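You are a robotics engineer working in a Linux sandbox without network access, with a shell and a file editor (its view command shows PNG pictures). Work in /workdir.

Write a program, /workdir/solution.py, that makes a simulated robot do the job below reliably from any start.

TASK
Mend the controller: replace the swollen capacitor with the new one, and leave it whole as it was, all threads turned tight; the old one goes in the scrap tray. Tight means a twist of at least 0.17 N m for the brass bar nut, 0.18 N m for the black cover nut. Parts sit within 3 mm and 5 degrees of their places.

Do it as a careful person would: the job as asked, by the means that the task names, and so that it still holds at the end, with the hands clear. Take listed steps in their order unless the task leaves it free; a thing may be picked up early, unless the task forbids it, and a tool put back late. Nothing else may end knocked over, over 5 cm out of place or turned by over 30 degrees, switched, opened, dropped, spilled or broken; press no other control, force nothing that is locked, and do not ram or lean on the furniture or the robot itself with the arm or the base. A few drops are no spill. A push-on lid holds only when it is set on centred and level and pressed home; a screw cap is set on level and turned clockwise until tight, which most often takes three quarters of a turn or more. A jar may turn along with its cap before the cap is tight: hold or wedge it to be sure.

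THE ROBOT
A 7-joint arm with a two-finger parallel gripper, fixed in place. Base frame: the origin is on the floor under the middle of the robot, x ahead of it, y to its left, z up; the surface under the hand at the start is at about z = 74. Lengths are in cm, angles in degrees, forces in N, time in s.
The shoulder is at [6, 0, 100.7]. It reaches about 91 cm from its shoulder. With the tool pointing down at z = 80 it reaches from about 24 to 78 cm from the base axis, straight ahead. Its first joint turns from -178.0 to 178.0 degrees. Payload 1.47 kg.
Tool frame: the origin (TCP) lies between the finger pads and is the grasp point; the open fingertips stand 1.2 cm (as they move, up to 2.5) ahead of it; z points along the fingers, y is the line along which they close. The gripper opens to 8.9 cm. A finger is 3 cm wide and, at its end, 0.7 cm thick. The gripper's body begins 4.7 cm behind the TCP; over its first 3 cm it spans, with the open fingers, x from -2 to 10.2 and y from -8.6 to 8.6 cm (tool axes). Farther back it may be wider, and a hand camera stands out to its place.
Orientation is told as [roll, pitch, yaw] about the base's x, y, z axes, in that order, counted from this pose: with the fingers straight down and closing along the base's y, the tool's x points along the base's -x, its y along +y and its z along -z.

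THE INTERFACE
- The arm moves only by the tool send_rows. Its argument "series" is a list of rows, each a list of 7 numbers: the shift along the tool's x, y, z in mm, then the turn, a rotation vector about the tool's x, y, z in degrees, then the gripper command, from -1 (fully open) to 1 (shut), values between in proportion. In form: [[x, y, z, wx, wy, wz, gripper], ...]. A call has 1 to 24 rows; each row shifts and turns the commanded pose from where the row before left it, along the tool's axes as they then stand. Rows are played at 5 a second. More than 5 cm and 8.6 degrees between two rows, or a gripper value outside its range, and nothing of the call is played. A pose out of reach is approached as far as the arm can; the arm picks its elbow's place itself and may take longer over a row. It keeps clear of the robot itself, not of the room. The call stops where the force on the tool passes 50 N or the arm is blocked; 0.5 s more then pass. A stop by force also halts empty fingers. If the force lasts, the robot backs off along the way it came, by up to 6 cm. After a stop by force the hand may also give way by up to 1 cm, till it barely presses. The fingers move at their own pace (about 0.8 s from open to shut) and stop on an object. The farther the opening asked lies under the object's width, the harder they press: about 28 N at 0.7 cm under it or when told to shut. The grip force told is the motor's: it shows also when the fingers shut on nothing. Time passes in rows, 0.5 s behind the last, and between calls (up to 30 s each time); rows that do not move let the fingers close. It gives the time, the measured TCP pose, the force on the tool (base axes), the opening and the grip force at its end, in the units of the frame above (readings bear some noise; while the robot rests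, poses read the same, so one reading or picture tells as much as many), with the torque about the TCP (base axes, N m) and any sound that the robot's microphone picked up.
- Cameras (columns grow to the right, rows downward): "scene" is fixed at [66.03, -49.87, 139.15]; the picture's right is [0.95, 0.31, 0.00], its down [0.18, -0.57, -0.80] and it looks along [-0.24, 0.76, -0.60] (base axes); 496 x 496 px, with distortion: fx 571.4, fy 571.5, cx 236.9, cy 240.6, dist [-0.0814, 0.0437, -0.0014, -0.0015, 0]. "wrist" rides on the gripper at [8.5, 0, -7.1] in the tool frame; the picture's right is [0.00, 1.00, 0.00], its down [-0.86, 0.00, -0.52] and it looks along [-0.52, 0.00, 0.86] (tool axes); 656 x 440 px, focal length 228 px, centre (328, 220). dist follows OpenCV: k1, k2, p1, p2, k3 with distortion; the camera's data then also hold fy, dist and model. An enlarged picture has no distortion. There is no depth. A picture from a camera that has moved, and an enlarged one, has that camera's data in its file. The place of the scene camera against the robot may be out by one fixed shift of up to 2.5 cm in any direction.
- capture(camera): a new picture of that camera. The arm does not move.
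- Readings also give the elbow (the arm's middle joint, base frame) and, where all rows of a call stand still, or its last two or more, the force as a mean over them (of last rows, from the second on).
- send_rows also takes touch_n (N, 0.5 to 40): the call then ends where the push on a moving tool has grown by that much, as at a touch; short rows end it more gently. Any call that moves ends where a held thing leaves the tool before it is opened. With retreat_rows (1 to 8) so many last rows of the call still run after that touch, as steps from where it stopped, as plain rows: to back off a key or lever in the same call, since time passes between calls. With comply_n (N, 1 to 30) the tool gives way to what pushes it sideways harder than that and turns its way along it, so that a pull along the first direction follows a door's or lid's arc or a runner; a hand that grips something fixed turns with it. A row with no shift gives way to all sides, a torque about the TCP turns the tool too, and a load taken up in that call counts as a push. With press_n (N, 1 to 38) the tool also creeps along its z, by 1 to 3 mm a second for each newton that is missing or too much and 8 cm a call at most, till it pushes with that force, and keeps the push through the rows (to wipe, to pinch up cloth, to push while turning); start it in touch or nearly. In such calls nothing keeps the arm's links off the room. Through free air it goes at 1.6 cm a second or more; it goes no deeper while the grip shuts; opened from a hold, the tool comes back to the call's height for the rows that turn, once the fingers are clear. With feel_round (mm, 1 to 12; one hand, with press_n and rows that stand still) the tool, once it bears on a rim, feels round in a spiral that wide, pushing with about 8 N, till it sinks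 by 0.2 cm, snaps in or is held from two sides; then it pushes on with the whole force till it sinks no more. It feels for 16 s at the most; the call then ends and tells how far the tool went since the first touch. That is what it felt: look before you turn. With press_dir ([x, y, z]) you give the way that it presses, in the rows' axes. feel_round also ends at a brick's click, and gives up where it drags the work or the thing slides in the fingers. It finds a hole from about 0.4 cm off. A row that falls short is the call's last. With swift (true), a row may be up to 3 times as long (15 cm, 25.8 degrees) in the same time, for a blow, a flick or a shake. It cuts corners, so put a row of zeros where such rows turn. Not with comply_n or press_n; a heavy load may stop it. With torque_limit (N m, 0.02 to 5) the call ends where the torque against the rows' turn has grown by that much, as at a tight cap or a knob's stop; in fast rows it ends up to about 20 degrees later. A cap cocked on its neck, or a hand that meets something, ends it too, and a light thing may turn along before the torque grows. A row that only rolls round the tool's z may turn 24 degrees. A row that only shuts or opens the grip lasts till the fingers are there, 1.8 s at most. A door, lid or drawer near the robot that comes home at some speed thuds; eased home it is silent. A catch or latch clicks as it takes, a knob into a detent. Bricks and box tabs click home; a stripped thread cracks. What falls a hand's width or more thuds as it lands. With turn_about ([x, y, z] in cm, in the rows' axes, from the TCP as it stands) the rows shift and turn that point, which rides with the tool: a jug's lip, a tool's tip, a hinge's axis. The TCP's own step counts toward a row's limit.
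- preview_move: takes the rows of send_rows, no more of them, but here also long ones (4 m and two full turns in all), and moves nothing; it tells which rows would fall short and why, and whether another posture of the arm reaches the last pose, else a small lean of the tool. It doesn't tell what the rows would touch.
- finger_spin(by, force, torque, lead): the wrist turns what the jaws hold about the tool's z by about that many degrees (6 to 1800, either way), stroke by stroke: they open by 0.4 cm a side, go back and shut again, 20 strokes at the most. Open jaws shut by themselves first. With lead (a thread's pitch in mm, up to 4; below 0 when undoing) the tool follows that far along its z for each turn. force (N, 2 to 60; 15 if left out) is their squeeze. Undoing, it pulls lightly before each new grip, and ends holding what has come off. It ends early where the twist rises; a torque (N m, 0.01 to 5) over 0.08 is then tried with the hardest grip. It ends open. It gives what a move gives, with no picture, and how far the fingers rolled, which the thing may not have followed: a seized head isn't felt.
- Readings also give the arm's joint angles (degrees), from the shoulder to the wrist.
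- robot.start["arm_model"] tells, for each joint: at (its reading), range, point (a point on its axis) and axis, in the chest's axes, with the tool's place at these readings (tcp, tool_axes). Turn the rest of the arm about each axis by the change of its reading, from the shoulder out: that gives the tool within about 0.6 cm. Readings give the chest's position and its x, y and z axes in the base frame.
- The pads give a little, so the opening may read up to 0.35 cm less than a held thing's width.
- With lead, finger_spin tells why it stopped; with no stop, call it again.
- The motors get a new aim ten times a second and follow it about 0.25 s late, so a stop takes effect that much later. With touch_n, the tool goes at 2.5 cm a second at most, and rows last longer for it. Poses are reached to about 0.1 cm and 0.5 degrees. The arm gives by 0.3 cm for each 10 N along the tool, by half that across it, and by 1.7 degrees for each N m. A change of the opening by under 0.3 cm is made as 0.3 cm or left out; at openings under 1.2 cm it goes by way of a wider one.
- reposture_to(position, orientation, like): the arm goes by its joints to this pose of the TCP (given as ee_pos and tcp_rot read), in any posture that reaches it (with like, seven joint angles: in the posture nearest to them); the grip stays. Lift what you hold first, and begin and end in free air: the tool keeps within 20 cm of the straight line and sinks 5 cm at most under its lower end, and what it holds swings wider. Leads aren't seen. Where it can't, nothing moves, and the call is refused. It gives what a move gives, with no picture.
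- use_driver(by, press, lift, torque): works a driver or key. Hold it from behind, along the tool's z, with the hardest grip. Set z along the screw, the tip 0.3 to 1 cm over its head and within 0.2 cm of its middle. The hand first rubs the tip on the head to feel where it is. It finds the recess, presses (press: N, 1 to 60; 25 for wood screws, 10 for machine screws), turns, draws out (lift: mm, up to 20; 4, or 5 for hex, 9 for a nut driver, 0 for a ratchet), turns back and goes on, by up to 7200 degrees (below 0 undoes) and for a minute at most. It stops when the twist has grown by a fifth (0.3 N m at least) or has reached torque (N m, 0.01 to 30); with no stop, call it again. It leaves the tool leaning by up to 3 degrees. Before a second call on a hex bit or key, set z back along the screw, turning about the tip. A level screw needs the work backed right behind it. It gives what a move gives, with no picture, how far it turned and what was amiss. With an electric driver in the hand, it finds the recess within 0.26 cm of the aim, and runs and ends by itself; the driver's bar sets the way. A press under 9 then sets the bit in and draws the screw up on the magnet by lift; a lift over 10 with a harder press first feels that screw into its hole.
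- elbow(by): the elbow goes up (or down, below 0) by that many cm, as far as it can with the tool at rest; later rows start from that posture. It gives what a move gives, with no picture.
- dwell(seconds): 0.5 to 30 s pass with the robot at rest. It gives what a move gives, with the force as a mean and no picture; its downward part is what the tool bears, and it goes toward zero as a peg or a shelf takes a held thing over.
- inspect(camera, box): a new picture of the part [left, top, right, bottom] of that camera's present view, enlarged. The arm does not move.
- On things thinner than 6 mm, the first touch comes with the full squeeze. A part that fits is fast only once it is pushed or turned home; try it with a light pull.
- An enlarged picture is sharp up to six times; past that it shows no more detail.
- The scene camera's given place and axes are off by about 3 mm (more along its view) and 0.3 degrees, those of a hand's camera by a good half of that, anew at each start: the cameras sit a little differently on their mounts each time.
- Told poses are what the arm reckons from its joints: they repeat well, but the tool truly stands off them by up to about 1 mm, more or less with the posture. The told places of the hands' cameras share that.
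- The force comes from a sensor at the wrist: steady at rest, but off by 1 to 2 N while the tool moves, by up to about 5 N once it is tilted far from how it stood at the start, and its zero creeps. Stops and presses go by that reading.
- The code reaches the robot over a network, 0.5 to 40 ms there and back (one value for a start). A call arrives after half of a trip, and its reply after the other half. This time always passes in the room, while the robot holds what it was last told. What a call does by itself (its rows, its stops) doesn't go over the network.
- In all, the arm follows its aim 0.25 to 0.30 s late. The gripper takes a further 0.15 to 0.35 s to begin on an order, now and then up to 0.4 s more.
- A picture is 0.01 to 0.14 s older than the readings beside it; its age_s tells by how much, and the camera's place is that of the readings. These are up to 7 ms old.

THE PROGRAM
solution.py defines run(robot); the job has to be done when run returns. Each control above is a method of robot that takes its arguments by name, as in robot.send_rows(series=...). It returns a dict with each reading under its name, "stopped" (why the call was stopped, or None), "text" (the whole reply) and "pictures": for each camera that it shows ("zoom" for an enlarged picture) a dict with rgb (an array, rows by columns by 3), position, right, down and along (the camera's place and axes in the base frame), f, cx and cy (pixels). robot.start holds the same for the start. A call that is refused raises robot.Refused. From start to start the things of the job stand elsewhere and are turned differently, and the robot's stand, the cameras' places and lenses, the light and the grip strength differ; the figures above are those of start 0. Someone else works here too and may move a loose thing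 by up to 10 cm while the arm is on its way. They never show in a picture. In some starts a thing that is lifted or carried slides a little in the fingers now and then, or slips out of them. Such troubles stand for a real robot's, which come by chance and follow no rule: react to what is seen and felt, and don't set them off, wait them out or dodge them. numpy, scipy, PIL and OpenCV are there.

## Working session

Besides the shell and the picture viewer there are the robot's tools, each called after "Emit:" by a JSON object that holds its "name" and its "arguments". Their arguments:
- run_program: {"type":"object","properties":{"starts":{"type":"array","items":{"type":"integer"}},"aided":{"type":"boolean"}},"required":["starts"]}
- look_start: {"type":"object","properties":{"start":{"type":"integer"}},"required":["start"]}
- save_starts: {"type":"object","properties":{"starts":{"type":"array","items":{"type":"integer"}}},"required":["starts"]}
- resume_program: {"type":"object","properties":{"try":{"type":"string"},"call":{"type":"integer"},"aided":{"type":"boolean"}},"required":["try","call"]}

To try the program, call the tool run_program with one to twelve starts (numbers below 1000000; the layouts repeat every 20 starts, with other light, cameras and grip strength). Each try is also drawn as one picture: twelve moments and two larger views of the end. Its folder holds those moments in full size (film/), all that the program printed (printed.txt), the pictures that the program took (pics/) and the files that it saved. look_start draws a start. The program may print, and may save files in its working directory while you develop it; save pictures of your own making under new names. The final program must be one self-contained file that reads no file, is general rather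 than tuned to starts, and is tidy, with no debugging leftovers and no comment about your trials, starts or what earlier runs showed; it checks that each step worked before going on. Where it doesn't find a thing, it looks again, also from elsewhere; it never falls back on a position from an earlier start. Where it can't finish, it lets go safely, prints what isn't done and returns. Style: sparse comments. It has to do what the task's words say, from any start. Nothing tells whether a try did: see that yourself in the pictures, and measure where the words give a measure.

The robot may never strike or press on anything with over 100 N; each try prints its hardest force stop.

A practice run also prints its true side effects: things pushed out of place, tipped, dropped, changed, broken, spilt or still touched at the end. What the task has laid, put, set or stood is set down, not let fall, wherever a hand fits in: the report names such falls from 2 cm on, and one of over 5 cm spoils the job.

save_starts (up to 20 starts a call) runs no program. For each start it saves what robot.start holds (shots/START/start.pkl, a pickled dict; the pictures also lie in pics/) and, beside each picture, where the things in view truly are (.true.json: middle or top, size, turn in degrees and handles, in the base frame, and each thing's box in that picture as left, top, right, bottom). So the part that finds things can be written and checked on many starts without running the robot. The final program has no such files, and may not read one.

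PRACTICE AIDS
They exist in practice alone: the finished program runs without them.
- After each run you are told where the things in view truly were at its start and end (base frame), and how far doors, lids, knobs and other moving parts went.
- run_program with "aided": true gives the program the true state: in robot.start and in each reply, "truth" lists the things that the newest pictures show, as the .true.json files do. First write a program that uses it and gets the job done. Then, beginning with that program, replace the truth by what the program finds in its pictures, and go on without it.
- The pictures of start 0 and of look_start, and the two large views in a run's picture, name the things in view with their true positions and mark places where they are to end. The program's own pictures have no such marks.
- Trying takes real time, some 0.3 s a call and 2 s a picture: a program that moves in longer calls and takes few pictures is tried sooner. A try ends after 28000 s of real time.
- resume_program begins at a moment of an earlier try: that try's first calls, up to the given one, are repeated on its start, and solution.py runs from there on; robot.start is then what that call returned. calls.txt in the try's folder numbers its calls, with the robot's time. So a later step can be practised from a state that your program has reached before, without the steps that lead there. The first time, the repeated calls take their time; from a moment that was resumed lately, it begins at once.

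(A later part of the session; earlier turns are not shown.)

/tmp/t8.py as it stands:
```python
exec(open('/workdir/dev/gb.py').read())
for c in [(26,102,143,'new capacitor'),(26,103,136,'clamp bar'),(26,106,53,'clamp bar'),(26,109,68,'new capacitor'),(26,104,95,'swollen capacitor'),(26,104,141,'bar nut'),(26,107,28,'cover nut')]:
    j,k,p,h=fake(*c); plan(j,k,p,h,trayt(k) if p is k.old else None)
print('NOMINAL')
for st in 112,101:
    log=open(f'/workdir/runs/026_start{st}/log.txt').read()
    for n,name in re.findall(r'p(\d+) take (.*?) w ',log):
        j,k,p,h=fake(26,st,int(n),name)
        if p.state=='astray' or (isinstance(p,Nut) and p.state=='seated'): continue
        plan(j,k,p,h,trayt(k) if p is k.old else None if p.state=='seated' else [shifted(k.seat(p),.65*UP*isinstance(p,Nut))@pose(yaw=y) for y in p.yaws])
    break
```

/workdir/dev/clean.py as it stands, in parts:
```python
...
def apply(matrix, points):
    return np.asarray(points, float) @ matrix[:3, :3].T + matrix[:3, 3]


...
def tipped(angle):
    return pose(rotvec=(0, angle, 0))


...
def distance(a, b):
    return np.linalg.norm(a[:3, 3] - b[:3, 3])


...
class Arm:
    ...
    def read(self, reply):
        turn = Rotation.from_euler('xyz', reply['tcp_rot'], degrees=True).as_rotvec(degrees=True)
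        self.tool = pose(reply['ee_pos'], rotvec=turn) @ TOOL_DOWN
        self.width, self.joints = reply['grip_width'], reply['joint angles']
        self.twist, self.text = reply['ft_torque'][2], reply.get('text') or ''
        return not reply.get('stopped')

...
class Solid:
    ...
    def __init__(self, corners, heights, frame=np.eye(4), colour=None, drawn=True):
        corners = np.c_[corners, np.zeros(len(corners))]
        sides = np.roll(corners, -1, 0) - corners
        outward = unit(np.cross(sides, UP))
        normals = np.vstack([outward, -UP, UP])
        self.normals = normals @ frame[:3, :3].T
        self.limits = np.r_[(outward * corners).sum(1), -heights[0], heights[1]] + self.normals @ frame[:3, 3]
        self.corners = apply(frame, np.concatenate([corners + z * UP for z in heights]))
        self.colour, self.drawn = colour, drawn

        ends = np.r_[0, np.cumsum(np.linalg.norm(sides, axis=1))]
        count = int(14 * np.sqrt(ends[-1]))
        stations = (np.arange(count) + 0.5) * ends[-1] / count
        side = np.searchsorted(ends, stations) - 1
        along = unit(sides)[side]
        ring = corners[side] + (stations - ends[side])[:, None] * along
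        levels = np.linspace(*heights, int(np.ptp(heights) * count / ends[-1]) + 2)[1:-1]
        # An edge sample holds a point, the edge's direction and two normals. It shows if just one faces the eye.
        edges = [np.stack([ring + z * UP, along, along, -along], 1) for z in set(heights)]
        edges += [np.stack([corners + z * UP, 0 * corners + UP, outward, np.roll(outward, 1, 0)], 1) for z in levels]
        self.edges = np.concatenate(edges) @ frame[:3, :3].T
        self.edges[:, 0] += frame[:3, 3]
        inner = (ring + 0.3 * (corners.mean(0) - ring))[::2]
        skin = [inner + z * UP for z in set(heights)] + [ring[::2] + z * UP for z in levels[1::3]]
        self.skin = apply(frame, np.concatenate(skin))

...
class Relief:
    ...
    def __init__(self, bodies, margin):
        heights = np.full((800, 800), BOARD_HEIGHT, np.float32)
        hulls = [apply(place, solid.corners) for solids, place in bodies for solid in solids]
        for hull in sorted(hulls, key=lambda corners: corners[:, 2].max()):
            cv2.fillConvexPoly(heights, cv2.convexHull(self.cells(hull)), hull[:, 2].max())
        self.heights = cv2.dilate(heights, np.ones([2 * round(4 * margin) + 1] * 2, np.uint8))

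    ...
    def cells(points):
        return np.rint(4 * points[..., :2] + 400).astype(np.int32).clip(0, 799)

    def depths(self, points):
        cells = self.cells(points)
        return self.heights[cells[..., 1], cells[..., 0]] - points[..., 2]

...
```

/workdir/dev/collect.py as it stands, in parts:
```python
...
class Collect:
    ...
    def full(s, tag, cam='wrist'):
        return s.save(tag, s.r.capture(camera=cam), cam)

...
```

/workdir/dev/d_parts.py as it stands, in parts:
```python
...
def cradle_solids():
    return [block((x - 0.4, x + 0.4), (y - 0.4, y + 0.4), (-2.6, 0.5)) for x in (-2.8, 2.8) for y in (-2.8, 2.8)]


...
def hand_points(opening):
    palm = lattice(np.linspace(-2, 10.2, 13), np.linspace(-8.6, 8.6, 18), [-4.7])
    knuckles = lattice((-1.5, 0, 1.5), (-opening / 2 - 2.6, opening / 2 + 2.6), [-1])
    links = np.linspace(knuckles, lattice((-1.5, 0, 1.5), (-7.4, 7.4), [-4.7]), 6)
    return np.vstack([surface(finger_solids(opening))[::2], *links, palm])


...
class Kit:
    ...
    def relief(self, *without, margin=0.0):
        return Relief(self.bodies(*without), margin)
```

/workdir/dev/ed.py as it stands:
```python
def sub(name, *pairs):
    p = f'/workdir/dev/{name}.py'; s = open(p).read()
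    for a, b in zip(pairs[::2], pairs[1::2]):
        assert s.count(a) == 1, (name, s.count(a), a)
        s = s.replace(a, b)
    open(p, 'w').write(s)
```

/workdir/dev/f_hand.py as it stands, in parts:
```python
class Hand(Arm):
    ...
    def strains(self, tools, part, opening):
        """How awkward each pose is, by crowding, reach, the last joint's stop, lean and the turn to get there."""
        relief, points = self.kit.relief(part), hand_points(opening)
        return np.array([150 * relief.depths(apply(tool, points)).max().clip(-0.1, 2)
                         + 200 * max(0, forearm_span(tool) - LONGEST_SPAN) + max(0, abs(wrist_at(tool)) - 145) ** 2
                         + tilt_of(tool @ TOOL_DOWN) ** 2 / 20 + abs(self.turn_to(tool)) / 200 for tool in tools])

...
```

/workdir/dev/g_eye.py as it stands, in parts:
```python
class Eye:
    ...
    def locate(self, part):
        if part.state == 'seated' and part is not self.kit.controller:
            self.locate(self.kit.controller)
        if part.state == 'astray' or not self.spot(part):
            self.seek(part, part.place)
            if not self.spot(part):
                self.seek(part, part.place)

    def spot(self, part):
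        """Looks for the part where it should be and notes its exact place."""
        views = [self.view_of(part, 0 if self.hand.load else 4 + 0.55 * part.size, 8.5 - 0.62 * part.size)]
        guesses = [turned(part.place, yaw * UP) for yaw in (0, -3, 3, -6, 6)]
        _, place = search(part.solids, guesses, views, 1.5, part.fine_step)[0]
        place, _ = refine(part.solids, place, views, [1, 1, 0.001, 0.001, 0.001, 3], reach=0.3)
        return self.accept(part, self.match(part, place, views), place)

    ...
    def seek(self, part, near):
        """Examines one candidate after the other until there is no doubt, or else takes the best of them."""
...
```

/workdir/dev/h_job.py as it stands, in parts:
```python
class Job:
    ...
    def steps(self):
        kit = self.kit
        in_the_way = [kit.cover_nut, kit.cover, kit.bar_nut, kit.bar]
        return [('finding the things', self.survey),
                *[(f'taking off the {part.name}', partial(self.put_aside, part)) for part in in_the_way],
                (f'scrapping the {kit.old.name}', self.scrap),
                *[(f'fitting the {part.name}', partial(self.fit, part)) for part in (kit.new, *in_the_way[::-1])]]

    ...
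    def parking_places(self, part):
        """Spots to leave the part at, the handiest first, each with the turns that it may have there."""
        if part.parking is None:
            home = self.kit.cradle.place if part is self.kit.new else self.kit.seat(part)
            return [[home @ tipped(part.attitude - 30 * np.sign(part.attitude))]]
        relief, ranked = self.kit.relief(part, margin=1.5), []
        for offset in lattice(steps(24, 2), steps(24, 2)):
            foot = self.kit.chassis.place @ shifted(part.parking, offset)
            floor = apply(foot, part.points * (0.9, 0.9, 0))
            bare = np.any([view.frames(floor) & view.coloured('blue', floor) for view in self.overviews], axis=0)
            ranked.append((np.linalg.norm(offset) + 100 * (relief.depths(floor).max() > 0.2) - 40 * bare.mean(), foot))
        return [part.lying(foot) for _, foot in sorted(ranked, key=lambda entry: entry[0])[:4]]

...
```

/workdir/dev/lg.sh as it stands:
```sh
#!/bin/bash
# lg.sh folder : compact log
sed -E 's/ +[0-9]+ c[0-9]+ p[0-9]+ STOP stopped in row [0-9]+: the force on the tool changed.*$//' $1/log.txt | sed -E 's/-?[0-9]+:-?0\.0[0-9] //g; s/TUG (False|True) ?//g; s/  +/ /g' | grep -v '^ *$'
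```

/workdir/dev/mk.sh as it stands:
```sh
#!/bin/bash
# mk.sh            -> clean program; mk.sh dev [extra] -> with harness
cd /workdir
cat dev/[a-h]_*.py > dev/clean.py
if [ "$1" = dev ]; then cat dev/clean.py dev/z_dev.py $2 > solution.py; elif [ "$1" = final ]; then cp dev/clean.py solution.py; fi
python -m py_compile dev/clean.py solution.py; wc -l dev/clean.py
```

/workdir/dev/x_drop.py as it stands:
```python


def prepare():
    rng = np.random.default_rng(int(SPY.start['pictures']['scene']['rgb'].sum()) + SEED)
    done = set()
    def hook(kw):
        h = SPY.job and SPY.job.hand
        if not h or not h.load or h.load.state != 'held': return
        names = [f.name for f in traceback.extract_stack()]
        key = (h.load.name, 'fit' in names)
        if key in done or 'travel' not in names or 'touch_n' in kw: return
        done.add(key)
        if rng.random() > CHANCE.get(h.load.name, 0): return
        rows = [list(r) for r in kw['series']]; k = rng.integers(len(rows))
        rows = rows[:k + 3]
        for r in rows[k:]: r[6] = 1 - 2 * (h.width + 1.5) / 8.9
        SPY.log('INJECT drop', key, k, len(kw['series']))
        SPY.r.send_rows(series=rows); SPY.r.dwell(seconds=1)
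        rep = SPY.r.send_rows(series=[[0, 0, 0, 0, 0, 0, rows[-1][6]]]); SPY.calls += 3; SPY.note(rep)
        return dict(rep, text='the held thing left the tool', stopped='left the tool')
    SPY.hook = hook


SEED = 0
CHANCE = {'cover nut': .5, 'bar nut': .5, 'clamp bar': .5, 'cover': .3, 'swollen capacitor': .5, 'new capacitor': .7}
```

```bash
cd /workdir && cat > /tmp/e9.py <<'EOF'
exec(open('dev/ed.py').read())
sub('c_shape', "np.full((800, 800)", "np.full((1600, 1600)", "round(4 * margin)", "round(8 * margin)", "4 * points[..., :2] + 400).astype(np.int32).clip(0, 799)", "8 * points[..., :2] + 800).astype(np.int32).clip(0, 1599)",
 "for solids, place in bodies for solid in solids]", "for solids, place in bodies for solid in solids if not solid.flat]",
 "self.colour, self.drawn = colour, drawn", "self.colour, self.drawn, self.flat = colour, drawn, heights[0] == heights[1]")
sub('d_parts', "np.linspace(-2, 10.2, 13), np.linspace(-8.6, 8.6, 18)", "np.linspace(-2, 10.2, 26), np.linspace(-8.6, 8.6, 36)",
 "(x - 0.4, x + 0.4), (y - 0.4, y + 0.4)", "(x - 0.4, x + 0.4), (y - 0.3, y + 0.3)")
sub('f_hand', "150 * relief.depths(apply(tool, points)).max().clip(-0.1, 2)", "150 * np.sqrt(max(0, relief.depths(apply(tool, points)).max() + 0.2))")
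sub('g_eye', '''        if part.state == 'astray' or not self.spot(part):
            self.seek(part, part.place)
''', '''        if part.state == 'astray' or not self.spot(part):
            if part.state == 'parked':
                part.state = 'astray'
            self.seek(part, part.place)
''')
sub('h_job', '''            return [[home @ tipped(part.attitude - 30 * np.sign(part.attitude))]]
''', '''            rolls = [30 * np.sign(part.attitude)] if distance(part.place, home) < 1 else steps(30, 30)
            return [[home @ tipped(part.attitude - roll) for roll in rolls]]
''', "if part.parking is None:", "if isinstance(part, Capacitor):")
EOF
python /tmp/e9.py; dev/mk.sh; OMP_NUM_THREADS=1 python /tmp/t8.py | head -40
```

```text
1146 dev/clean.py
new capacitor astray w 4.51 hold [ 0.76 -0.    2.35] 1s
    [15.88  6.73  4.07] yaw -126 tilt 23 pen -0.51 at [-1.5  5.8 -1.7] reach -19.2 j7 3 
    [23.91  4.09  4.52] yaw 0 tilt 19 pen -0.06 at [-1.3 -2.9  0.6] reach -9.4 j7 -131
clamp bar astray w 2.20 hold [1.3  0.   2.52] 0s
    [-5.76 -7.76  4.5 ] yaw -99 tilt 18 pen -0.16 at [-0.3  1.7  2.2] reach -30.9 j7 18 
    [ -6.6  -13.     3.72] yaw -180 tilt 15 pen -0.72 at [ 3.4 -7.6 -4.7] reach -29.5 j7 101
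clamp bar astray w 2.20 hold [1.38 0.   2.81] 0s
    [-5.27 -7.77  4.51] yaw -102 tilt 18 pen -0.13 at [-0.3  1.7  2.2] reach -39.7 j7 6 
    [ -6.6  -13.     4.02] yaw -180 tilt 15 pen -1.02 at [ 3.4 -7.6 -4.7] reach -36.9 j7 85
new capacitor astray w 4.52 hold [-0.7  -0.    2.02] 1s
    [14.47 -4.31  5.61] yaw -111 tilt 6 pen -0.58 at [-0.9  2.8  1.9] reach -23.9 j7 5 
    [21.35  4.58  4.4 ] yaw -0 tilt 16 pen -0.27 at [ 1.6 -2.9  0.9] reach -11.6 j7 -110
swollen capacitor astray w 4.52 hold [0.55 0.   1.2 ] 1s
    [ 3.47 -6.46  5.19] yaw -16 tilt 11 pen -0.42 at [-1.   7.1 -4.7] reach -31.2 j7 -93 
    [ 25.13 -10.65   3.78] yaw 0 tilt 0 pen -1.54 at [-1.3 -2.9  1.9] reach -20.6 j7 -134
bar nut astray w 2.50 hold [0.   0.   1.95] 0s
    [  2.49 -11.39   3.05] yaw -91 tilt 0 pen -0.25 at [ 8.7 -5.2 -4.7] reach -33.5 j7 -19 
    [  5.  -12.5   3.2] yaw 0 tilt 0 pen -1.02 at [-1.3 -1.9  2.2] reach -33.6 j7 -114
cover nut astray w 3.20 hold [-0.36  0.    3.12] 1s
    [10.14  2.25 13.82] yaw -101 tilt 5 pen -2.00 at [ 1.6 -2.2  2.1] reach -3.5 j7 -13 
    [16.58 -2.12  3.88] yaw -30 tilt 30 pen -0.39 at [-1.6 -2.9 -0.6] reach -6.5 j7 -91
NOMINAL
cover seated w 1.40 hold [-0.7 -0.  11.9] 0s
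    [-0.7 -0.  12.5] yaw 0 tilt 0 pen -2.75 at [ 1.3 -1.2  2.2] reach -9.2 j7 -101 
    [-26.7   2.   11.9] yaw 0 tilt 0 pen -9.65 at [-1.3 -1.3  2.2] reach -6.6 j7 -76
clamp bar seated w 1.20 hold [-0.    0.    2.15] 0s
    [-2.2 -1.5  8.7] yaw -90 tilt 0 pen -0.99 at [-1.3 -1.2  2.2] reach -11.7 j7 -10 
    [ -6.   -13.     3.15] yaw -180 tilt 0 pen -0.90 at [-1.3 -1.2  2.2] reach -24.2 j7 83
swollen capacitor seated w 4.52 hold [-0.55  0.    1.2 ] 0s
    [-4.6 -1.5  4.4] yaw 0 tilt 0 pen -1.40 at [ 1.5  5.4 -1. ] reach -12.5 j7 -97 
    [ 23.98 -10.63   3.72] yaw -0 tilt 0 pen -1.54 at [-1.3 -2.9  1.9] reach -10.3 j7 -126
new capacitor parked w 4.52 hold [-0.55  0.    1.2 ] 0s
    [22.01  4.32  3.68] yaw -0 tilt 6 pen -1.41 at [-1.6 -3.5  1.9] reach -1.0 j7 -118 
    [-4.6  -1.63  4.39] yaw 0 tilt 6 pen -1.61 at [-1.6 -3.5  1.9] reach -15.2 j7 -97
new capacitor parked w 4.52 hold [-0.55  0.    1.2 ] 0s
    [21.87  4.29  3.65] yaw 0 tilt 6 pen -1.39 at [-1.6 -3.5  1.9] reach -1.1 j7 -118 
    [-4.6  -1.63  4.39] yaw 0 tilt 6 pen -1.61 at [-1.6 -3.5  1.9] reach -15.2 j7 -97
clamp bar parked w 1.20 hold [-0.    0.    2.15] 0s
    [ -6.04 -12.97   3.15] yaw 180 tilt 0 pen -0.90 at [-1.3 -1.2  2.2] reach -24.1 j7 83 
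    [-2.2 -1.5  8.7] yaw -90 tilt 0 pen -0.99 at [-1.3 -1.2  2.2] reach -11.7 j7 -10
```

```bash
cd /workdir && dev/mk.sh dev dev/x_drop.py; rm -rf runs/0[01]*_start*/pics runs/02[0-2]*_start*/pics; df -h . | tail -1
```

```text
1146 dev/clean.py
/dev/vda        252G  4.4G   77G   6% /
```

Emit:
{"name": "run_program", "arguments": {"starts": [102,103,104,106,107,110,114,117], "aided": true}}

```text
start 102: the program ran to its end; ended at 3008 s after 1734 calls; force stops 0; side effects: none; picture: runs/027_start102/film.png
truly, at the start (base frame, cm): new capacitor middle [56.8, -33.2, 77.5], turned 7.0 degrees; controller cover middle [49.6, -10.8, 81.1], turned -83.0 degrees; black cover nut middle [50.2, -16.3, 85.5], turned -83.0 degrees; scrap tray top [42.0, -36.4, 75.3], turned -83.0 degrees; scrap tray middle [42.0, -36.4, 76.6], turned -83.0 degrees; blue kit board middle [46.5, -10.2, 76.0], turned -83.0 degrees; controller chassis middle [49.6, -10.8, 80.1], turned -83.0 degrees
truly, at the end (base frame, cm): controller cover middle [49.4, -10.8, 81.1], turned -83.0 degrees; black cover nut middle [50.1, -16.3, 85.5], turned -62.0 degrees; swollen capacitor middle [42.1, -36.0, 77.6], turned -172.0 degrees; scrap tray top [41.9, -36.4, 75.3], turned -83.0 degrees; controller chassis middle [49.5, -10.8, 80.1], turned -83.0 degrees; scrap tray middle [41.9, -36.4, 76.6], turned -83.0 degrees; blue kit board middle [46.5, -10.2, 76.0], turned -83.0 degrees; controller leaflet middle [78.0, -11.2, 87.3], turned -82.0 degrees
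While taking off the cover nut: the cover nut slipped out.
While taking off the bar nut: the bar nut slipped out.
While scrapping the swollen capacitor: the swollen capacitor slipped out.
While fitting the new capacitor: the new capacitor slipped out.
While fitting the clamp bar: the clamp bar slipped out.
While fitting the cover nut: the cover nut slipped out.
The controller is mended.
time 3007.7 calls 1734 cpu 559

start 103: the program ran to its end; ended at 2109 s after 1260 calls; force stops 0; side effects: none; picture: runs/027_start103/film.png
truly, at the start (base frame, cm): new capacitor middle [64.7, 23.0, 77.5], turned 42.0 degrees; controller cover middle [45.9, 37.2, 81.1], turned -48.0 degrees; black cover nut middle [49.6, 33.1, 85.5], turned -48.0 degrees; scrap tray top [54.5, 11.9, 75.3], turned -48.0 degrees; controller chassis middle [45.9, 37.2, 80.1], turned -48.0 degrees; blue kit board middle [43.0, 35.9, 76.0], turned -48.0 degrees; scrap tray middle [54.5, 11.9, 76.6], turned -48.0 degrees; controller leaflet middle [66.2, 49.3, 87.3], turned -47.0 degrees
truly, at the end (base frame, cm): new capacitor middle [42.5, 38.8, 78.1], turned 42.0 degrees; red clamp bar middle [43.4, 38.0, 81.4], turned 132.0 degrees; controller cover middle [30.1, 58.1, 80.5], turned -48.0 degrees; brass bar nut middle [40.2, 35.1, 81.7], turned 35.0 degrees; black cover nut middle [55.1, 24.6, 75.9], turned 90.0 degrees; swollen capacitor middle [55.5, 11.0, 77.6], turned 42.0 degrees; scrap tray top [54.5, 11.9, 75.3], turned -48.0 degrees; controller chassis middle [45.9, 37.2, 80.1], turned -48.0 degrees; blue kit board middle [43.0, 35.9, 76.0], turned -48.0 degrees; controller leaflet middle [66.2, 49.3, 87.3], turned -47.0 degrees; scrap tray middle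 [54.5, 11.9, 76.6], turned -48.0 degrees
While taking off the cover: the cover slipped out.
While taking off the bar nut: the bar nut slipped out.
While fitting the new capacitor: the new capacitor slipped out.
While fitting the clamp bar: the clamp bar slipped out.
While fitting the clamp bar: the fingers met something on their way to the clamp bar.
While fitting the clamp bar: the fingers met something on their way to the clamp bar.
While fitting the cover: the fingers missed the cover.
While fitting the cover: the fingers missed the cover.
While fitting the cover: the fingers missed the cover.
While fitting the cover: the fingers missed the cover.
While fitting the cover: the fingers missed the cover.
Not done: fitting the cover, fitting the cover nut.
time 2108.6 calls 1260 cpu 350

start 104: the program ran to its end; ended at 2929 s after 1628 calls; force stops 0; side effects: none; picture: runs/027_start104/film.png
truly, at the start (base frame, cm): new capacitor middle [64.6, 17.5, 77.5], turned 50.0 degrees; controller cover middle [44.1, 29.1, 81.1], turned -40.0 degrees; black cover nut middle [48.3, 25.5, 85.5], turned -40.0 degrees; scrap tray top [55.9, 5.2, 75.3], turned -40.0 degrees; scrap tray middle [55.9, 5.2, 76.6], turned -40.0 degrees
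truly, at the end (base frame, cm): red clamp bar middle [41.4, 29.4, 81.4], turned 139.0 degrees; controller cover middle [41.4, 31.2, 83.0], turned -42.0 degrees; black cover nut middle [55.0, 18.0, 75.9], turned -26.0 degrees; swollen capacitor middle [56.6, 4.9, 77.6], turned 50.0 degrees; scrap tray top [55.9, 5.2, 75.3], turned -40.0 degrees; controller chassis middle [44.0, 29.1, 80.1], turned -41.0 degrees; blue kit board middle [41.4, 27.5, 76.0], turned -40.0 degrees; controller leaflet middle [62.5, 50.9, 87.3], turned -42.0 degrees
While taking off the cover nut: the cover nut slipped out.
While taking off the cover: the cover slipped out.
While taking off the clamp bar: the clamp bar slipped out.
While scrapping the swollen capacitor: the swollen capacitor slipped out.
While fitting the bar nut: the fingers missed the bar nut.
While fitting the bar nut: the bar nut slipped out.
While fitting the cover: the cover slipped out.
While fitting the cover: the fingers met something on their way to the cover.
While fitting the cover: the fingers met something on their way to the cover.
While fitting the cover: the fingers met something on their way to the cover.
While fitting the cover: the fingers met something on their way to the cover.
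Not done: fitting the cover, fitting the cover nut.
time 2928.9 calls 1628 cpu 645

start 106: the program ran to its end; ended at 1752 s after 1072 calls; force stops 0; side effects: none; picture: runs/027_start106/film.png
truly, at the start (base frame, cm): new capacitor middle [65.2, 9.4, 77.5], turned 42.0 degrees; controller cover middle [46.5, 23.7, 81.1], turned -48.0 degrees; black cover nut middle [50.1, 19.6, 85.5], turned -48.0 degrees; scrap tray top [54.9, -1.6, 75.3], turned -48.0 degrees; scrap tray middle [54.9, -1.6, 76.6], turned -48.0 degrees; blue kit board middle [43.6, 22.5, 76.0], turned -48.0 degrees; controller chassis middle [46.5, 23.7, 80.1], turned -48.0 degrees
truly, at the end (base frame, cm): controller cover middle [46.6, 23.5, 81.1], turned -48.0 degrees; black cover nut middle [50.3, 19.4, 85.5], turned -179.0 degrees; swollen capacitor middle [55.3, -2.5, 77.6], turned 42.0 degrees; scrap tray top [54.9, -1.7, 75.3], turned -48.0 degrees; controller chassis middle [46.6, 23.5, 80.1], turned -48.0 degrees; scrap tray middle [54.9, -1.7, 76.6], turned -48.0 degrees; blue kit board middle [43.6, 22.4, 76.0], turned -48.0 degrees; controller leaflet middle [68.6, 38.8, 87.3], turned -48.0 degrees
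While taking off the cover: the cover slipped out.
While taking off the cover: the cover slipped out.
While taking off the clamp bar: the clamp bar slipped out.
While scrapping the swollen capacitor: the swollen capacitor slipped out.
While fitting the clamp bar: the clamp bar slipped out.
While fitting the cover nut: the cover nut slipped out.
The controller is mended.
time 1752.2 calls 1072 cpu 251

start 107: the program ran to its end; ended at 2267 s after 1191 calls; force stops 0; side effects: clamp bar on the floor; picture: runs/027_start107/film.png
truly, at the start (base frame, cm): new capacitor middle [76.2, 17.3, 77.5], turned 47.0 degrees; controller cover middle [56.3, 29.9, 81.1], turned -43.0 degrees; black cover nut middle [60.3, 26.2, 85.5], turned -43.0 degrees; scrap tray top [66.9, 5.5, 75.3], turned -43.0 degrees; blue kit board middle [53.5, 28.4, 76.0], turned -43.0 degrees
truly, at the end (base frame, cm): new capacitor middle [52.8, 31.2, 78.1], turned -133.0 degrees; red clamp bar middle [24.4, -10.0, 0.9], turned -22.0 degrees; controller cover middle [39.8, 48.5, 80.5], turned -43.0 degrees; brass bar nut middle [51.3, 17.4, 75.7], turned -11.0 degrees; black cover nut middle [66.5, 18.3, 75.9], turned 62.0 degrees; swollen capacitor middle [67.0, 4.9, 77.6], turned -133.0 degrees; scrap tray top [66.9, 5.5, 75.3], turned -43.0 degrees; scrap tray middle [66.9, 5.5, 76.6], turned -43.0 degrees; folded work shirt middle [97.2, -8.9, 76.9], turned -42.0 degrees; folded work shirt middle [98.0, -7.3, 74.9], turned -45.0 degrees; controller chassis middle [56.3, 30.0, 80.1], turned -43.0 degrees
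While taking off the cover nut: the cover nut slipped out.
While taking off the cover: the cover slipped out.
While scrapping the swollen capacitor: the swollen capacitor slipped out.
While fitting the new capacitor: the new capacitor slipped out.
While fitting the clamp bar: the clamp bar slipped out.
While fitting the clamp bar: the fingers missed the clamp bar.
While fitting the clamp bar: the clamp bar was not found.
While fitting the clamp bar: the clamp bar was not found.
While fitting the clamp bar: the clamp bar was not found.
Not done: fitting the clamp bar, fitting the bar nut, fitting the cover, fitting the cover nut.
time 2267.1 calls 1191 cpu 519

start 110: the program ran to its end; ended at 3377 s after 1478 calls; force stops 0; side effects: old capacitor was dropped, not set down; picture: runs/027_start110/film.png
truly, at the start (base frame, cm): new capacitor middle [67.1, 9.8, 77.5], turned 41.0 degrees; controller cover middle [48.5, 24.3, 81.1], turned -49.0 degrees; black cover nut middle [52.1, 20.1, 85.5], turned -49.0 degrees; scrap tray top [56.7, -1.1, 75.3], turned -49.0 degrees; controller chassis middle [48.5, 24.3, 80.1], turned -49.0 degrees; blue kit board middle [45.6, 23.0, 76.0], turned -49.0 degrees; scrap tray middle [56.7, -1.1, 76.6], turned -49.0 degrees; controller leaflet middle [66.6, 44.7, 87.3], turned -59.0 degrees
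truly, at the end (base frame, cm): new capacitor middle [51.2, 26.0, 80.9], turned 12.0 degrees; red clamp bar middle [34.8, 20.4, 75.9], turned -139.0 degrees; controller cover middle [32.9, 45.2, 80.5], turned -49.0 degrees; brass bar nut middle [42.4, 12.3, 75.7], turned -3.0 degrees; black cover nut middle [57.7, 11.6, 75.9], turned 112.0 degrees; swollen capacitor middle [55.7, 0.3, 77.6], turned 45.0 degrees; scrap tray top [56.7, -1.1, 75.3], turned -49.0 degrees; controller chassis middle [48.5, 24.3, 80.1], turned -49.0 degrees; blue kit board middle [45.6, 23.0, 76.0], turned -49.0 degrees; scrap tray middle [56.7, -1.1, 76.6], turned -49.0 degrees; controller leaflet middle [66.6, 44.7, 87.3], turned -59.0 degrees
While scrapping the swollen capacitor: the swollen capacitor slipped out.
While fitting the new capacitor: the new capacitor slipped out.
While fitting the new capacitor: the fingers met something on their way to the new capacitor.
While fitting the new capacitor: the new capacitor was not found.
While fitting the new capacitor: the fingers met something on their way to the new capacitor.
While fitting the new capacitor: the fingers met something on their way to the new capacitor.
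Not done: fitting the new capacitor, fitting the clamp bar, fitting the bar nut, fitting the cover, fitting the cover nut.
time 3376.8 calls 1478 cpu 1338

start 114: the program ran to its end; ended at 2724 s after 1497 calls; force stops 0; side effects: none; picture: runs/027_start114/film.png
truly, at the start (base frame, cm): new capacitor middle [70.9, 21.2, 77.5], turned 41.0 degrees; controller cover middle [52.3, 35.6, 81.1], turned -49.0 degrees; black cover nut middle [55.9, 31.5, 85.5], turned -49.0 degrees; scrap tray top [60.6, 10.3, 75.3], turned -49.0 degrees; controller chassis middle [52.3, 35.6, 80.1], turned -49.0 degrees; blue kit board middle [49.3, 34.4, 76.0], turned -49.0 degrees; scrap tray middle [60.6, 10.3, 76.6], turned -49.0 degrees; controller leaflet middle [68.3, 52.6, 87.3], turned -48.0 degrees
truly, at the end (base frame, cm): controller cover middle [52.1, 35.7, 81.1], turned -49.0 degrees; black cover nut middle [55.7, 31.5, 85.5], turned -20.0 degrees; swollen capacitor middle [61.0, 9.3, 77.6], turned 42.0 degrees; scrap tray top [60.5, 10.3, 75.3], turned -49.0 degrees; controller chassis middle [52.1, 35.7, 80.1], turned -49.0 degrees; scrap tray middle [60.5, 10.3, 76.6], turned -49.0 degrees; blue kit board middle [49.3, 34.4, 76.0], turned -49.0 degrees; controller leaflet middle [68.3, 52.6, 87.3], turned -48.0 degrees
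While taking off the cover nut: the cover nut slipped out.
While taking off the cover: the cover slipped out.
While scrapping the swollen capacitor: the swollen capacitor slipped out.
While fitting the new capacitor: the new capacitor slipped out.
While fitting the cover: the cover slipped out.
While fitting the cover nut: the cover nut slipped out.
The controller is mended.
time 2723.6 calls 1497 cpu 622

start 117: the program ran to its end; ended at 2114 s after 1158 calls; force stops 0; side effects: bar nut on the floor; picture: runs/027_start117/film.png
truly, at the start (base frame, cm): new capacitor middle [72.5, 26.2, 77.5], turned 44.0 degrees; controller cover middle [53.2, 39.7, 81.1], turned -46.0 degrees; black cover nut middle [57.0, 35.7, 85.5], turned -46.0 degrees; scrap tray top [62.7, 14.8, 75.3], turned -46.0 degrees; blue kit board middle [50.3, 38.3, 76.0], turned -46.0 degrees; controller chassis middle [53.2, 39.7, 80.1], turned -46.0 degrees; scrap tray middle [62.7, 14.8, 76.6], turned -46.0 degrees
truly, at the end (base frame, cm): new capacitor middle [72.5, 26.3, 77.5], turned 44.0 degrees; red clamp bar middle [50.5, 40.4, 81.4], turned -46.0 degrees; controller cover middle [36.5, 59.9, 80.5], turned -46.0 degrees; black cover nut middle [62.9, 27.6, 75.9], turned 107.0 degrees; swollen capacitor middle [49.7, 41.2, 78.1], turned 44.0 degrees; scrap tray top [62.7, 14.8, 75.3], turned -46.0 degrees; controller chassis middle [53.1, 39.8, 80.1], turned -46.0 degrees; blue kit board middle [50.3, 38.4, 76.0], turned -46.0 degrees; controller leaflet middle [69.7, 58.7, 87.3], turned -41.0 degrees; short return bend middle [24.1, 87.7, 76.7], turned -46.0 degrees
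While taking off the bar nut: the bar nut slipped out.
While taking off the bar nut: the bar nut was not found.
While taking off the bar nut: the bar nut was not found.
While taking off the bar nut: the bar nut was not found.
While taking off the bar nut: the bar nut was not found.
Not done: taking off the bar nut, taking off the clamp bar, scrapping the swollen capacitor, fitting the new capacitor, fitting the clamp bar, fitting the bar nut, fitting the cover, fitting the cover nut.
time 2114.4 calls 1158 cpu 495
```

```bash
cd /workdir && L(){ dev/lg.sh runs/027_start$1 | grep -v -E "candidates|chassis True" | cut -c1-190; }; echo 103; L 103 | grep -B3 -m2 "missed the cover"; L 103 | grep -B1 -m2 "met something"; echo 104; L 104 | grep -B2 -A3 -m1 "missed the bar nut";  L 104 | grep -B4 -m2 "way to the cover"; echo 107; L 107 | sed -n "/INJECT drop ('clamp/,\$p" | head -12; echo 110;  L 110 | sed -n "/INJECT drop ('new/,\$p" | grep -v "examine new capacitor 0.[0-4]" | head -16; echo 117; L 117 | grep -A3 INJECT
```

```text
103
 2011 c1185 p188 accept bar nut True 0.91 att 0 at [-2.14 -5.67 6.7 ] yaw 5.8 tilt 0 | err [ 0.04 0.01 -0.1 ] dyaw 12.5 ttilt 0 
 2011 c1185 p188 attempt =========== fitting the bar nut True [6s]
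 2017 c1191 p190 accept cover True 0.88 att 0 at [-26.04 2.12 5.58] yaw -0.1 tilt 0 | err [ 0.04 0.04 -0.02] dyaw -0.4 ttilt 0 
 2027 c1199 p190 TROUBLE the fingers missed the cover < attempt fit carry pick take
 2034 c1206 p192 accept cover True 0.87 att 0 at [-26.02 2.12 5.58] yaw -0.0 tilt 0 | err [ 0.04 0.05 -0.02] dyaw -0.3 ttilt 0 
 2044 c1214 p192 TROUBLE the fingers missed the cover < attempt fit carry pick take
 1544 c862 p156 accept clamp bar True 0.91 att 180 at [-5.85 -8.52 -0.05] yaw -90.4 tilt 154 | err [ 0. 0.76 -1.45] dyaw 0.3 ttilt 27 
 1554 c868 p156 TROUBLE the fingers met something on their way to the clamp bar < attempt fit put_aside carry pick take
--
 1594 c890 p162 accept clamp bar True 0.91 att 180 at [-5.87 -8.55 -0.04] yaw -90.3 tilt 153 | err [-0.02 0.73 -1.44] dyaw -0.6 ttilt 27 
 1609 c897 p162 TROUBLE the fingers met something on their way to the clamp bar < attempt fit put_aside carry pick take
104
 1799 c945 p192 stud_seat 0.73 moved [-0.02 -0.08 -0. ] 
 1805 c949 p193 accept bar nut True 0.91 att 0 at [ 5. -12.56 0.85] yaw 12.2 tilt 0 | err [-0.12 0.03 0.05] dyaw 18.9 ttilt 0 
 1815 c955 p193 TROUBLE the fingers missed the bar nut < attempt fit screw_on pick take
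 1828 c964 p195 stud_seat 0.69 moved [-0.01 -0.02 0. ] 
 1834 c968 p196 accept bar nut False 0.00 
 1857 c984 p201 examine bar nut 0.83 at [ -4.51 -13.04 0.66] yaw -13.2 tilt 180 | err [-0.06 0.02 -0.14] dyaw -27.4 ttilt 180 [8s]
 2521 c1421 p262 accept cover True 0.68 att 0 at [-8.63 0.11 -0.72] yaw -1.6 tilt 106 | err [-5.37 0.21 -8.82] dyaw -0.1 ttilt 12 
 2534 c1424 p263 accept cover False 0.00 
 2552 c1439 p268 examine cover 0.68 at [-8.48 0.17 -0.62] yaw -1.6 tilt 106 | err [-5.22 0.27 -8.72] dyaw -0.0 ttilt 12 [7s]
 2552 c1439 p268 accept cover True 0.68 att 0 at [-8.48 0.17 -0.62] yaw -1.6 tilt 106 | err [-5.22 0.27 -8.72] dyaw -0.0 ttilt 12 
 2570 c1444 p268 TROUBLE the fingers met something on their way to the cover < attempt fit put_aside carry pick take
--
 2612 c1465 p274 accept cover False 0.00 
 2630 c1480 p279 examine cover 0.27 at [ 6.32 -0.32 2.03] yaw 178.4 tilt 75 | err [ 9.59 -0.21 -6.07] dyaw -0.0 ttilt 12 [8s]
 2654 c1492 p283 examine cover 0.72 at [-8.59 0.15 -0.81] yaw -1.5 tilt 105 | err [-5.32 0.26 -8.91] dyaw 0.1 ttilt 12 [6s]
 2654 c1492 p283 accept cover True 0.72 att 0 at [-8.59 0.15 -0.81] yaw -1.5 tilt 105 | err [-5.32 0.26 -8.91] dyaw 0.1 ttilt 12 
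 2672 c1497 p283 TROUBLE the fingers met something on their way to the cover < attempt fit put_aside carry pick take
107
 1381 c736 p120 INJECT drop ('clamp bar', True) 6 11
 1387 c740 p120 TROUBLE the clamp bar slipped out < attempt fit carry set_down travel go play
 1409 c758 p125 examine clamp bar 0.94 at [-5.58 -5.62 2.31] yaw 174.8 tilt 147 | err [-0.02 0.01 -0.19] dyaw -1.4 ttilt 147 [10s]
 1409 c758 p125 accept clamp bar True 0.94 att 180 at [-5.58 -5.62 2.31] yaw 174.8 tilt 147 | err [-0.02 0.01 -0.19] dyaw -1.4 ttilt 147 
 1426 c762 p126 accept clamp bar True 0.99 att 180 at [-5.63 -5.62 2.31] yaw 174.8 tilt 147 | err [-0.07 -0. -0.19] dyaw -1.4 ttilt 147 
 1440 c767 p126 take clamp bar w 2.19 [-5.69 -7.78 4.58] yaw -94 tilt 18 off [-0.15 0.06 -0.04] 
 1450 c772 p127 check_hold clamp bar 0.70 hold [1.45 0.01 2.93] at [ -5.96 -13.03 2.28] yaw 90.0 tilt 179 | err [-0.23 0.01 -0.22] dyaw -0.2 ttilt 180 
 1456 c776 p127 lower True [ 0.03 -0.05 0.15] F [-0.4, 0.1, -0.5] [ -6.55 -13.02 4.01] yaw -180 tilt 16 
 1457 c778 p128 check_hold clamp bar 0.69 hold [ 1.5 -0.01 2.9 ] at [ -5.9 -13.02 0.82] yaw 90.1 tilt 180 | err [-0.17 0.03 -0.18] dyaw -0.1 ttilt 180 
 1485 c797 p133 examine clamp bar 0.97 at [ -5.73 -13.04 0.81] yaw 90.2 tilt 180 | err [ 0. 0. -0.19] dyaw 0.0 ttilt 180 [10s]
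 1485 c797 p133 accept clamp bar True 0.97 att 180 at [ -5.73 -13.04 0.81] yaw 90.2 tilt 180 | err [ 0. 0. -0.19] dyaw 0.0 ttilt 180 
 1504 c801 p134 accept clamp bar True 0.88 att 180 at [ -5.81 -13.04 0.81] yaw 90.2 tilt 180 | err [-0.08 0. -0.19] dyaw 0.0 ttilt 180 
110
 696 c405 p53 INJECT drop ('new capacitor', True) 5 10
 702 c409 p53 TROUBLE the new capacitor slipped out < attempt fit carry set_down travel go play
 725 c426 p58 examine new capacitor 0.51 at [ 8.1 -2.2 -0.19] yaw -1.7 tilt 12 | err [ 7.58 -5.28 -6.19] dyaw 27.5 ttilt 13 [19s]
 1064 c555 p100 examine new capacitor 0.52 at [ 7.22 -3.49 -0.09] yaw -180.0 tilt 153 | err [ 6.7 -6.56 -6.09] dyaw 29.2 ttilt 13 [15s]
 1225 c619 p121 accept new capacitor True 0.52 att -30 at [ 7.22 -3.49 -0.09] yaw -180.0 tilt 153 | err [ 6.7 -6.56 -6.09] dyaw 29.2 ttilt 13 
 1250 c623 p122 accept new capacitor True 0.60 att -30 at [ 7.21 -3.3 -0.09] yaw -180.0 tilt 27 | err [ 6.69 -6.38 -6.09] dyaw 29.2 ttilt 13 
 1267 c629 p122 TROUBLE the fingers met something on their way to the new capacitor < attempt fit put_aside carry pick take
 1623 c773 p169 examine new capacitor 0.51 at [ 8.16 -2.28 -0.26] yaw -1.2 tilt 162 | err [ 7.63 -5.36 -6.26] dyaw 28.0 ttilt 13 [15s]
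 1780 c836 p190 accept new capacitor True 0.51 att 30 at [ 8.16 -2.28 -0.26] yaw -1.2 tilt 162 | err [ 7.63 -5.36 -6.26] dyaw 28.0 ttilt 13 
 1805 c840 p191 accept new capacitor False 0.41 
 2304 c1045 p259 accept new capacitor False 0.49 
 2304 c1045 p259 TROUBLE the new capacitor was not found < run attempt fit put_aside locate seek
 2663 c1187 p306 examine new capacitor 0.51 at [ 7.31 -2.28 -0.28] yaw -0.3 tilt 33 | err [ 6.79 -5.36 -6.28] dyaw 28.8 ttilt 13 [15s]
 2813 c1250 p327 accept new capacitor True 0.51 att -30 at [ 7.31 -2.28 -0.28] yaw -0.3 tilt 33 | err [ 6.79 -5.36 -6.28] dyaw 28.8 ttilt 13 
 2836 c1254 p328 accept new capacitor True 0.56 att -30 at [ 7.19 -2.37 -0.28] yaw -3.9 tilt 33 | err [ 6.66 -5.44 -6.28] dyaw 25.3 ttilt 13 
 2848 c1259 p328 TROUBLE the fingers met something on their way to the new capacitor < attempt fit put_aside carry pick take
117
 485 c303 p31 INJECT drop ('bar nut', False) 1 4
 490 c307 p31 TROUBLE the bar nut slipped out < attempt put_aside carry set_down travel go play
 512 c324 p36 examine bar nut 0.00 at [-7.01 4.09 -0.02] yaw 45.1 tilt 5 | err [-13.51 46.8 73.58] dyaw -34.7 ttilt 90 [6s]
 538 c339 p40 examine bar nut 0.32 at [ 0.55 -2.9 2.61] yaw -80.7 tilt 89 | err [-5.94 39.81 76.21] dyaw 19.5 ttilt 90 [8s]
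```

```bash
cd /workdir && for f in runs/02[3-7]_*; do dev/lg.sh $f | grep -E "INJECT|slipped" | awk -v f=$f '/INJECT/{i=1;next} {if(!i) print f, $0; i=0}' | cut -c1-170; done; L(){ dev/lg.sh runs/027_start$1 | grep -v -E "candidates|chassis True" | cut -c1-190; }; L 107 | sed -n "/p134 accept/,\$p" | head -8; sed -n '1192,1201p' runs/027_start103/calls.txt | cut -c1-250
```

```text
runs/023_start5  268 c142 p23 TROUBLE the cover slipped out < attempt put_aside carry set_down travel go play
runs/024_start114  214 c113 p19 TROUBLE the cover nut slipped out < carry set_down travel glide feel go play
runs/026_start101  275 c152 p26 TROUBLE the cover slipped out < carry set_down travel glide feel go play
runs/027_start106  337 c183 p32 TROUBLE the cover slipped out < carry set_down travel glide feel go play
runs/027_start114  227 c124 p22 TROUBLE the cover nut slipped out < carry set_down travel glide feel go play
 1504 c801 p134 accept clamp bar True 0.88 att 180 at [ -5.81 -13.04 0.81] yaw 90.2 tilt 180 | err [-0.08 0. -0.19] dyaw 0.0 ttilt 180 
 1539 c824 p139 examine clamp bar 0.83 at [ -5.76 -15.05 0.53] yaw 90.7 tilt 108 | err [ 0.03 -0.02 -0.37] dyaw 0.5 ttilt 107 [10s]
 1539 c824 p139 accept clamp bar True 0.83 att 106 at [ -5.76 -15.05 0.53] yaw 90.7 tilt 108 | err [ 0.03 -0.02 -0.37] dyaw 0.5 ttilt 107 
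 1557 c828 p140 accept clamp bar True 0.87 att 106 at [ -5.62 -15.04 0.53] yaw 90.5 tilt 106 | err [ 0.17 -0.02 -0.37] dyaw 0.3 ttilt 107 
 1592 c851 p145 examine clamp bar 0.93 at [ -5.75 -21.2 -0.22] yaw -90.1 tilt 108 | err [ 0.03 -0.02 -0.22] dyaw -0.3 ttilt 107 [9s]
 1592 c851 p145 accept clamp bar True 0.93 att 106 at [ -5.75 -21.2 -0.22] yaw -90.1 tilt 108 | err [ 0.03 -0.02 -0.22] dyaw -0.3 ttilt 107 
 1610 c855 p146 accept clamp bar True 0.85 att 106 at [ -5.8 -21.2 -0.22] yaw -90.2 tilt 106 | err [-0.02 -0.02 -0.22] dyaw -0.3 ttilt 107 
 1620 c861 p146 TROUBLE the fingers missed the clamp bar < attempt fit put_aside carry pick take
1192 2018.9 s send_rows
1193 2020.7 s send_rows
1194 2021.4 s send_rows
1195 2022.6 s send_rows
1196 2023.5 s send_rows
1197 2024.5 s send_rows
1198 2025.8 s send_rows
1199 2027.2 s send_rows
1200 2028.6 s send_rows
1201 2030.3 s send_rows
```

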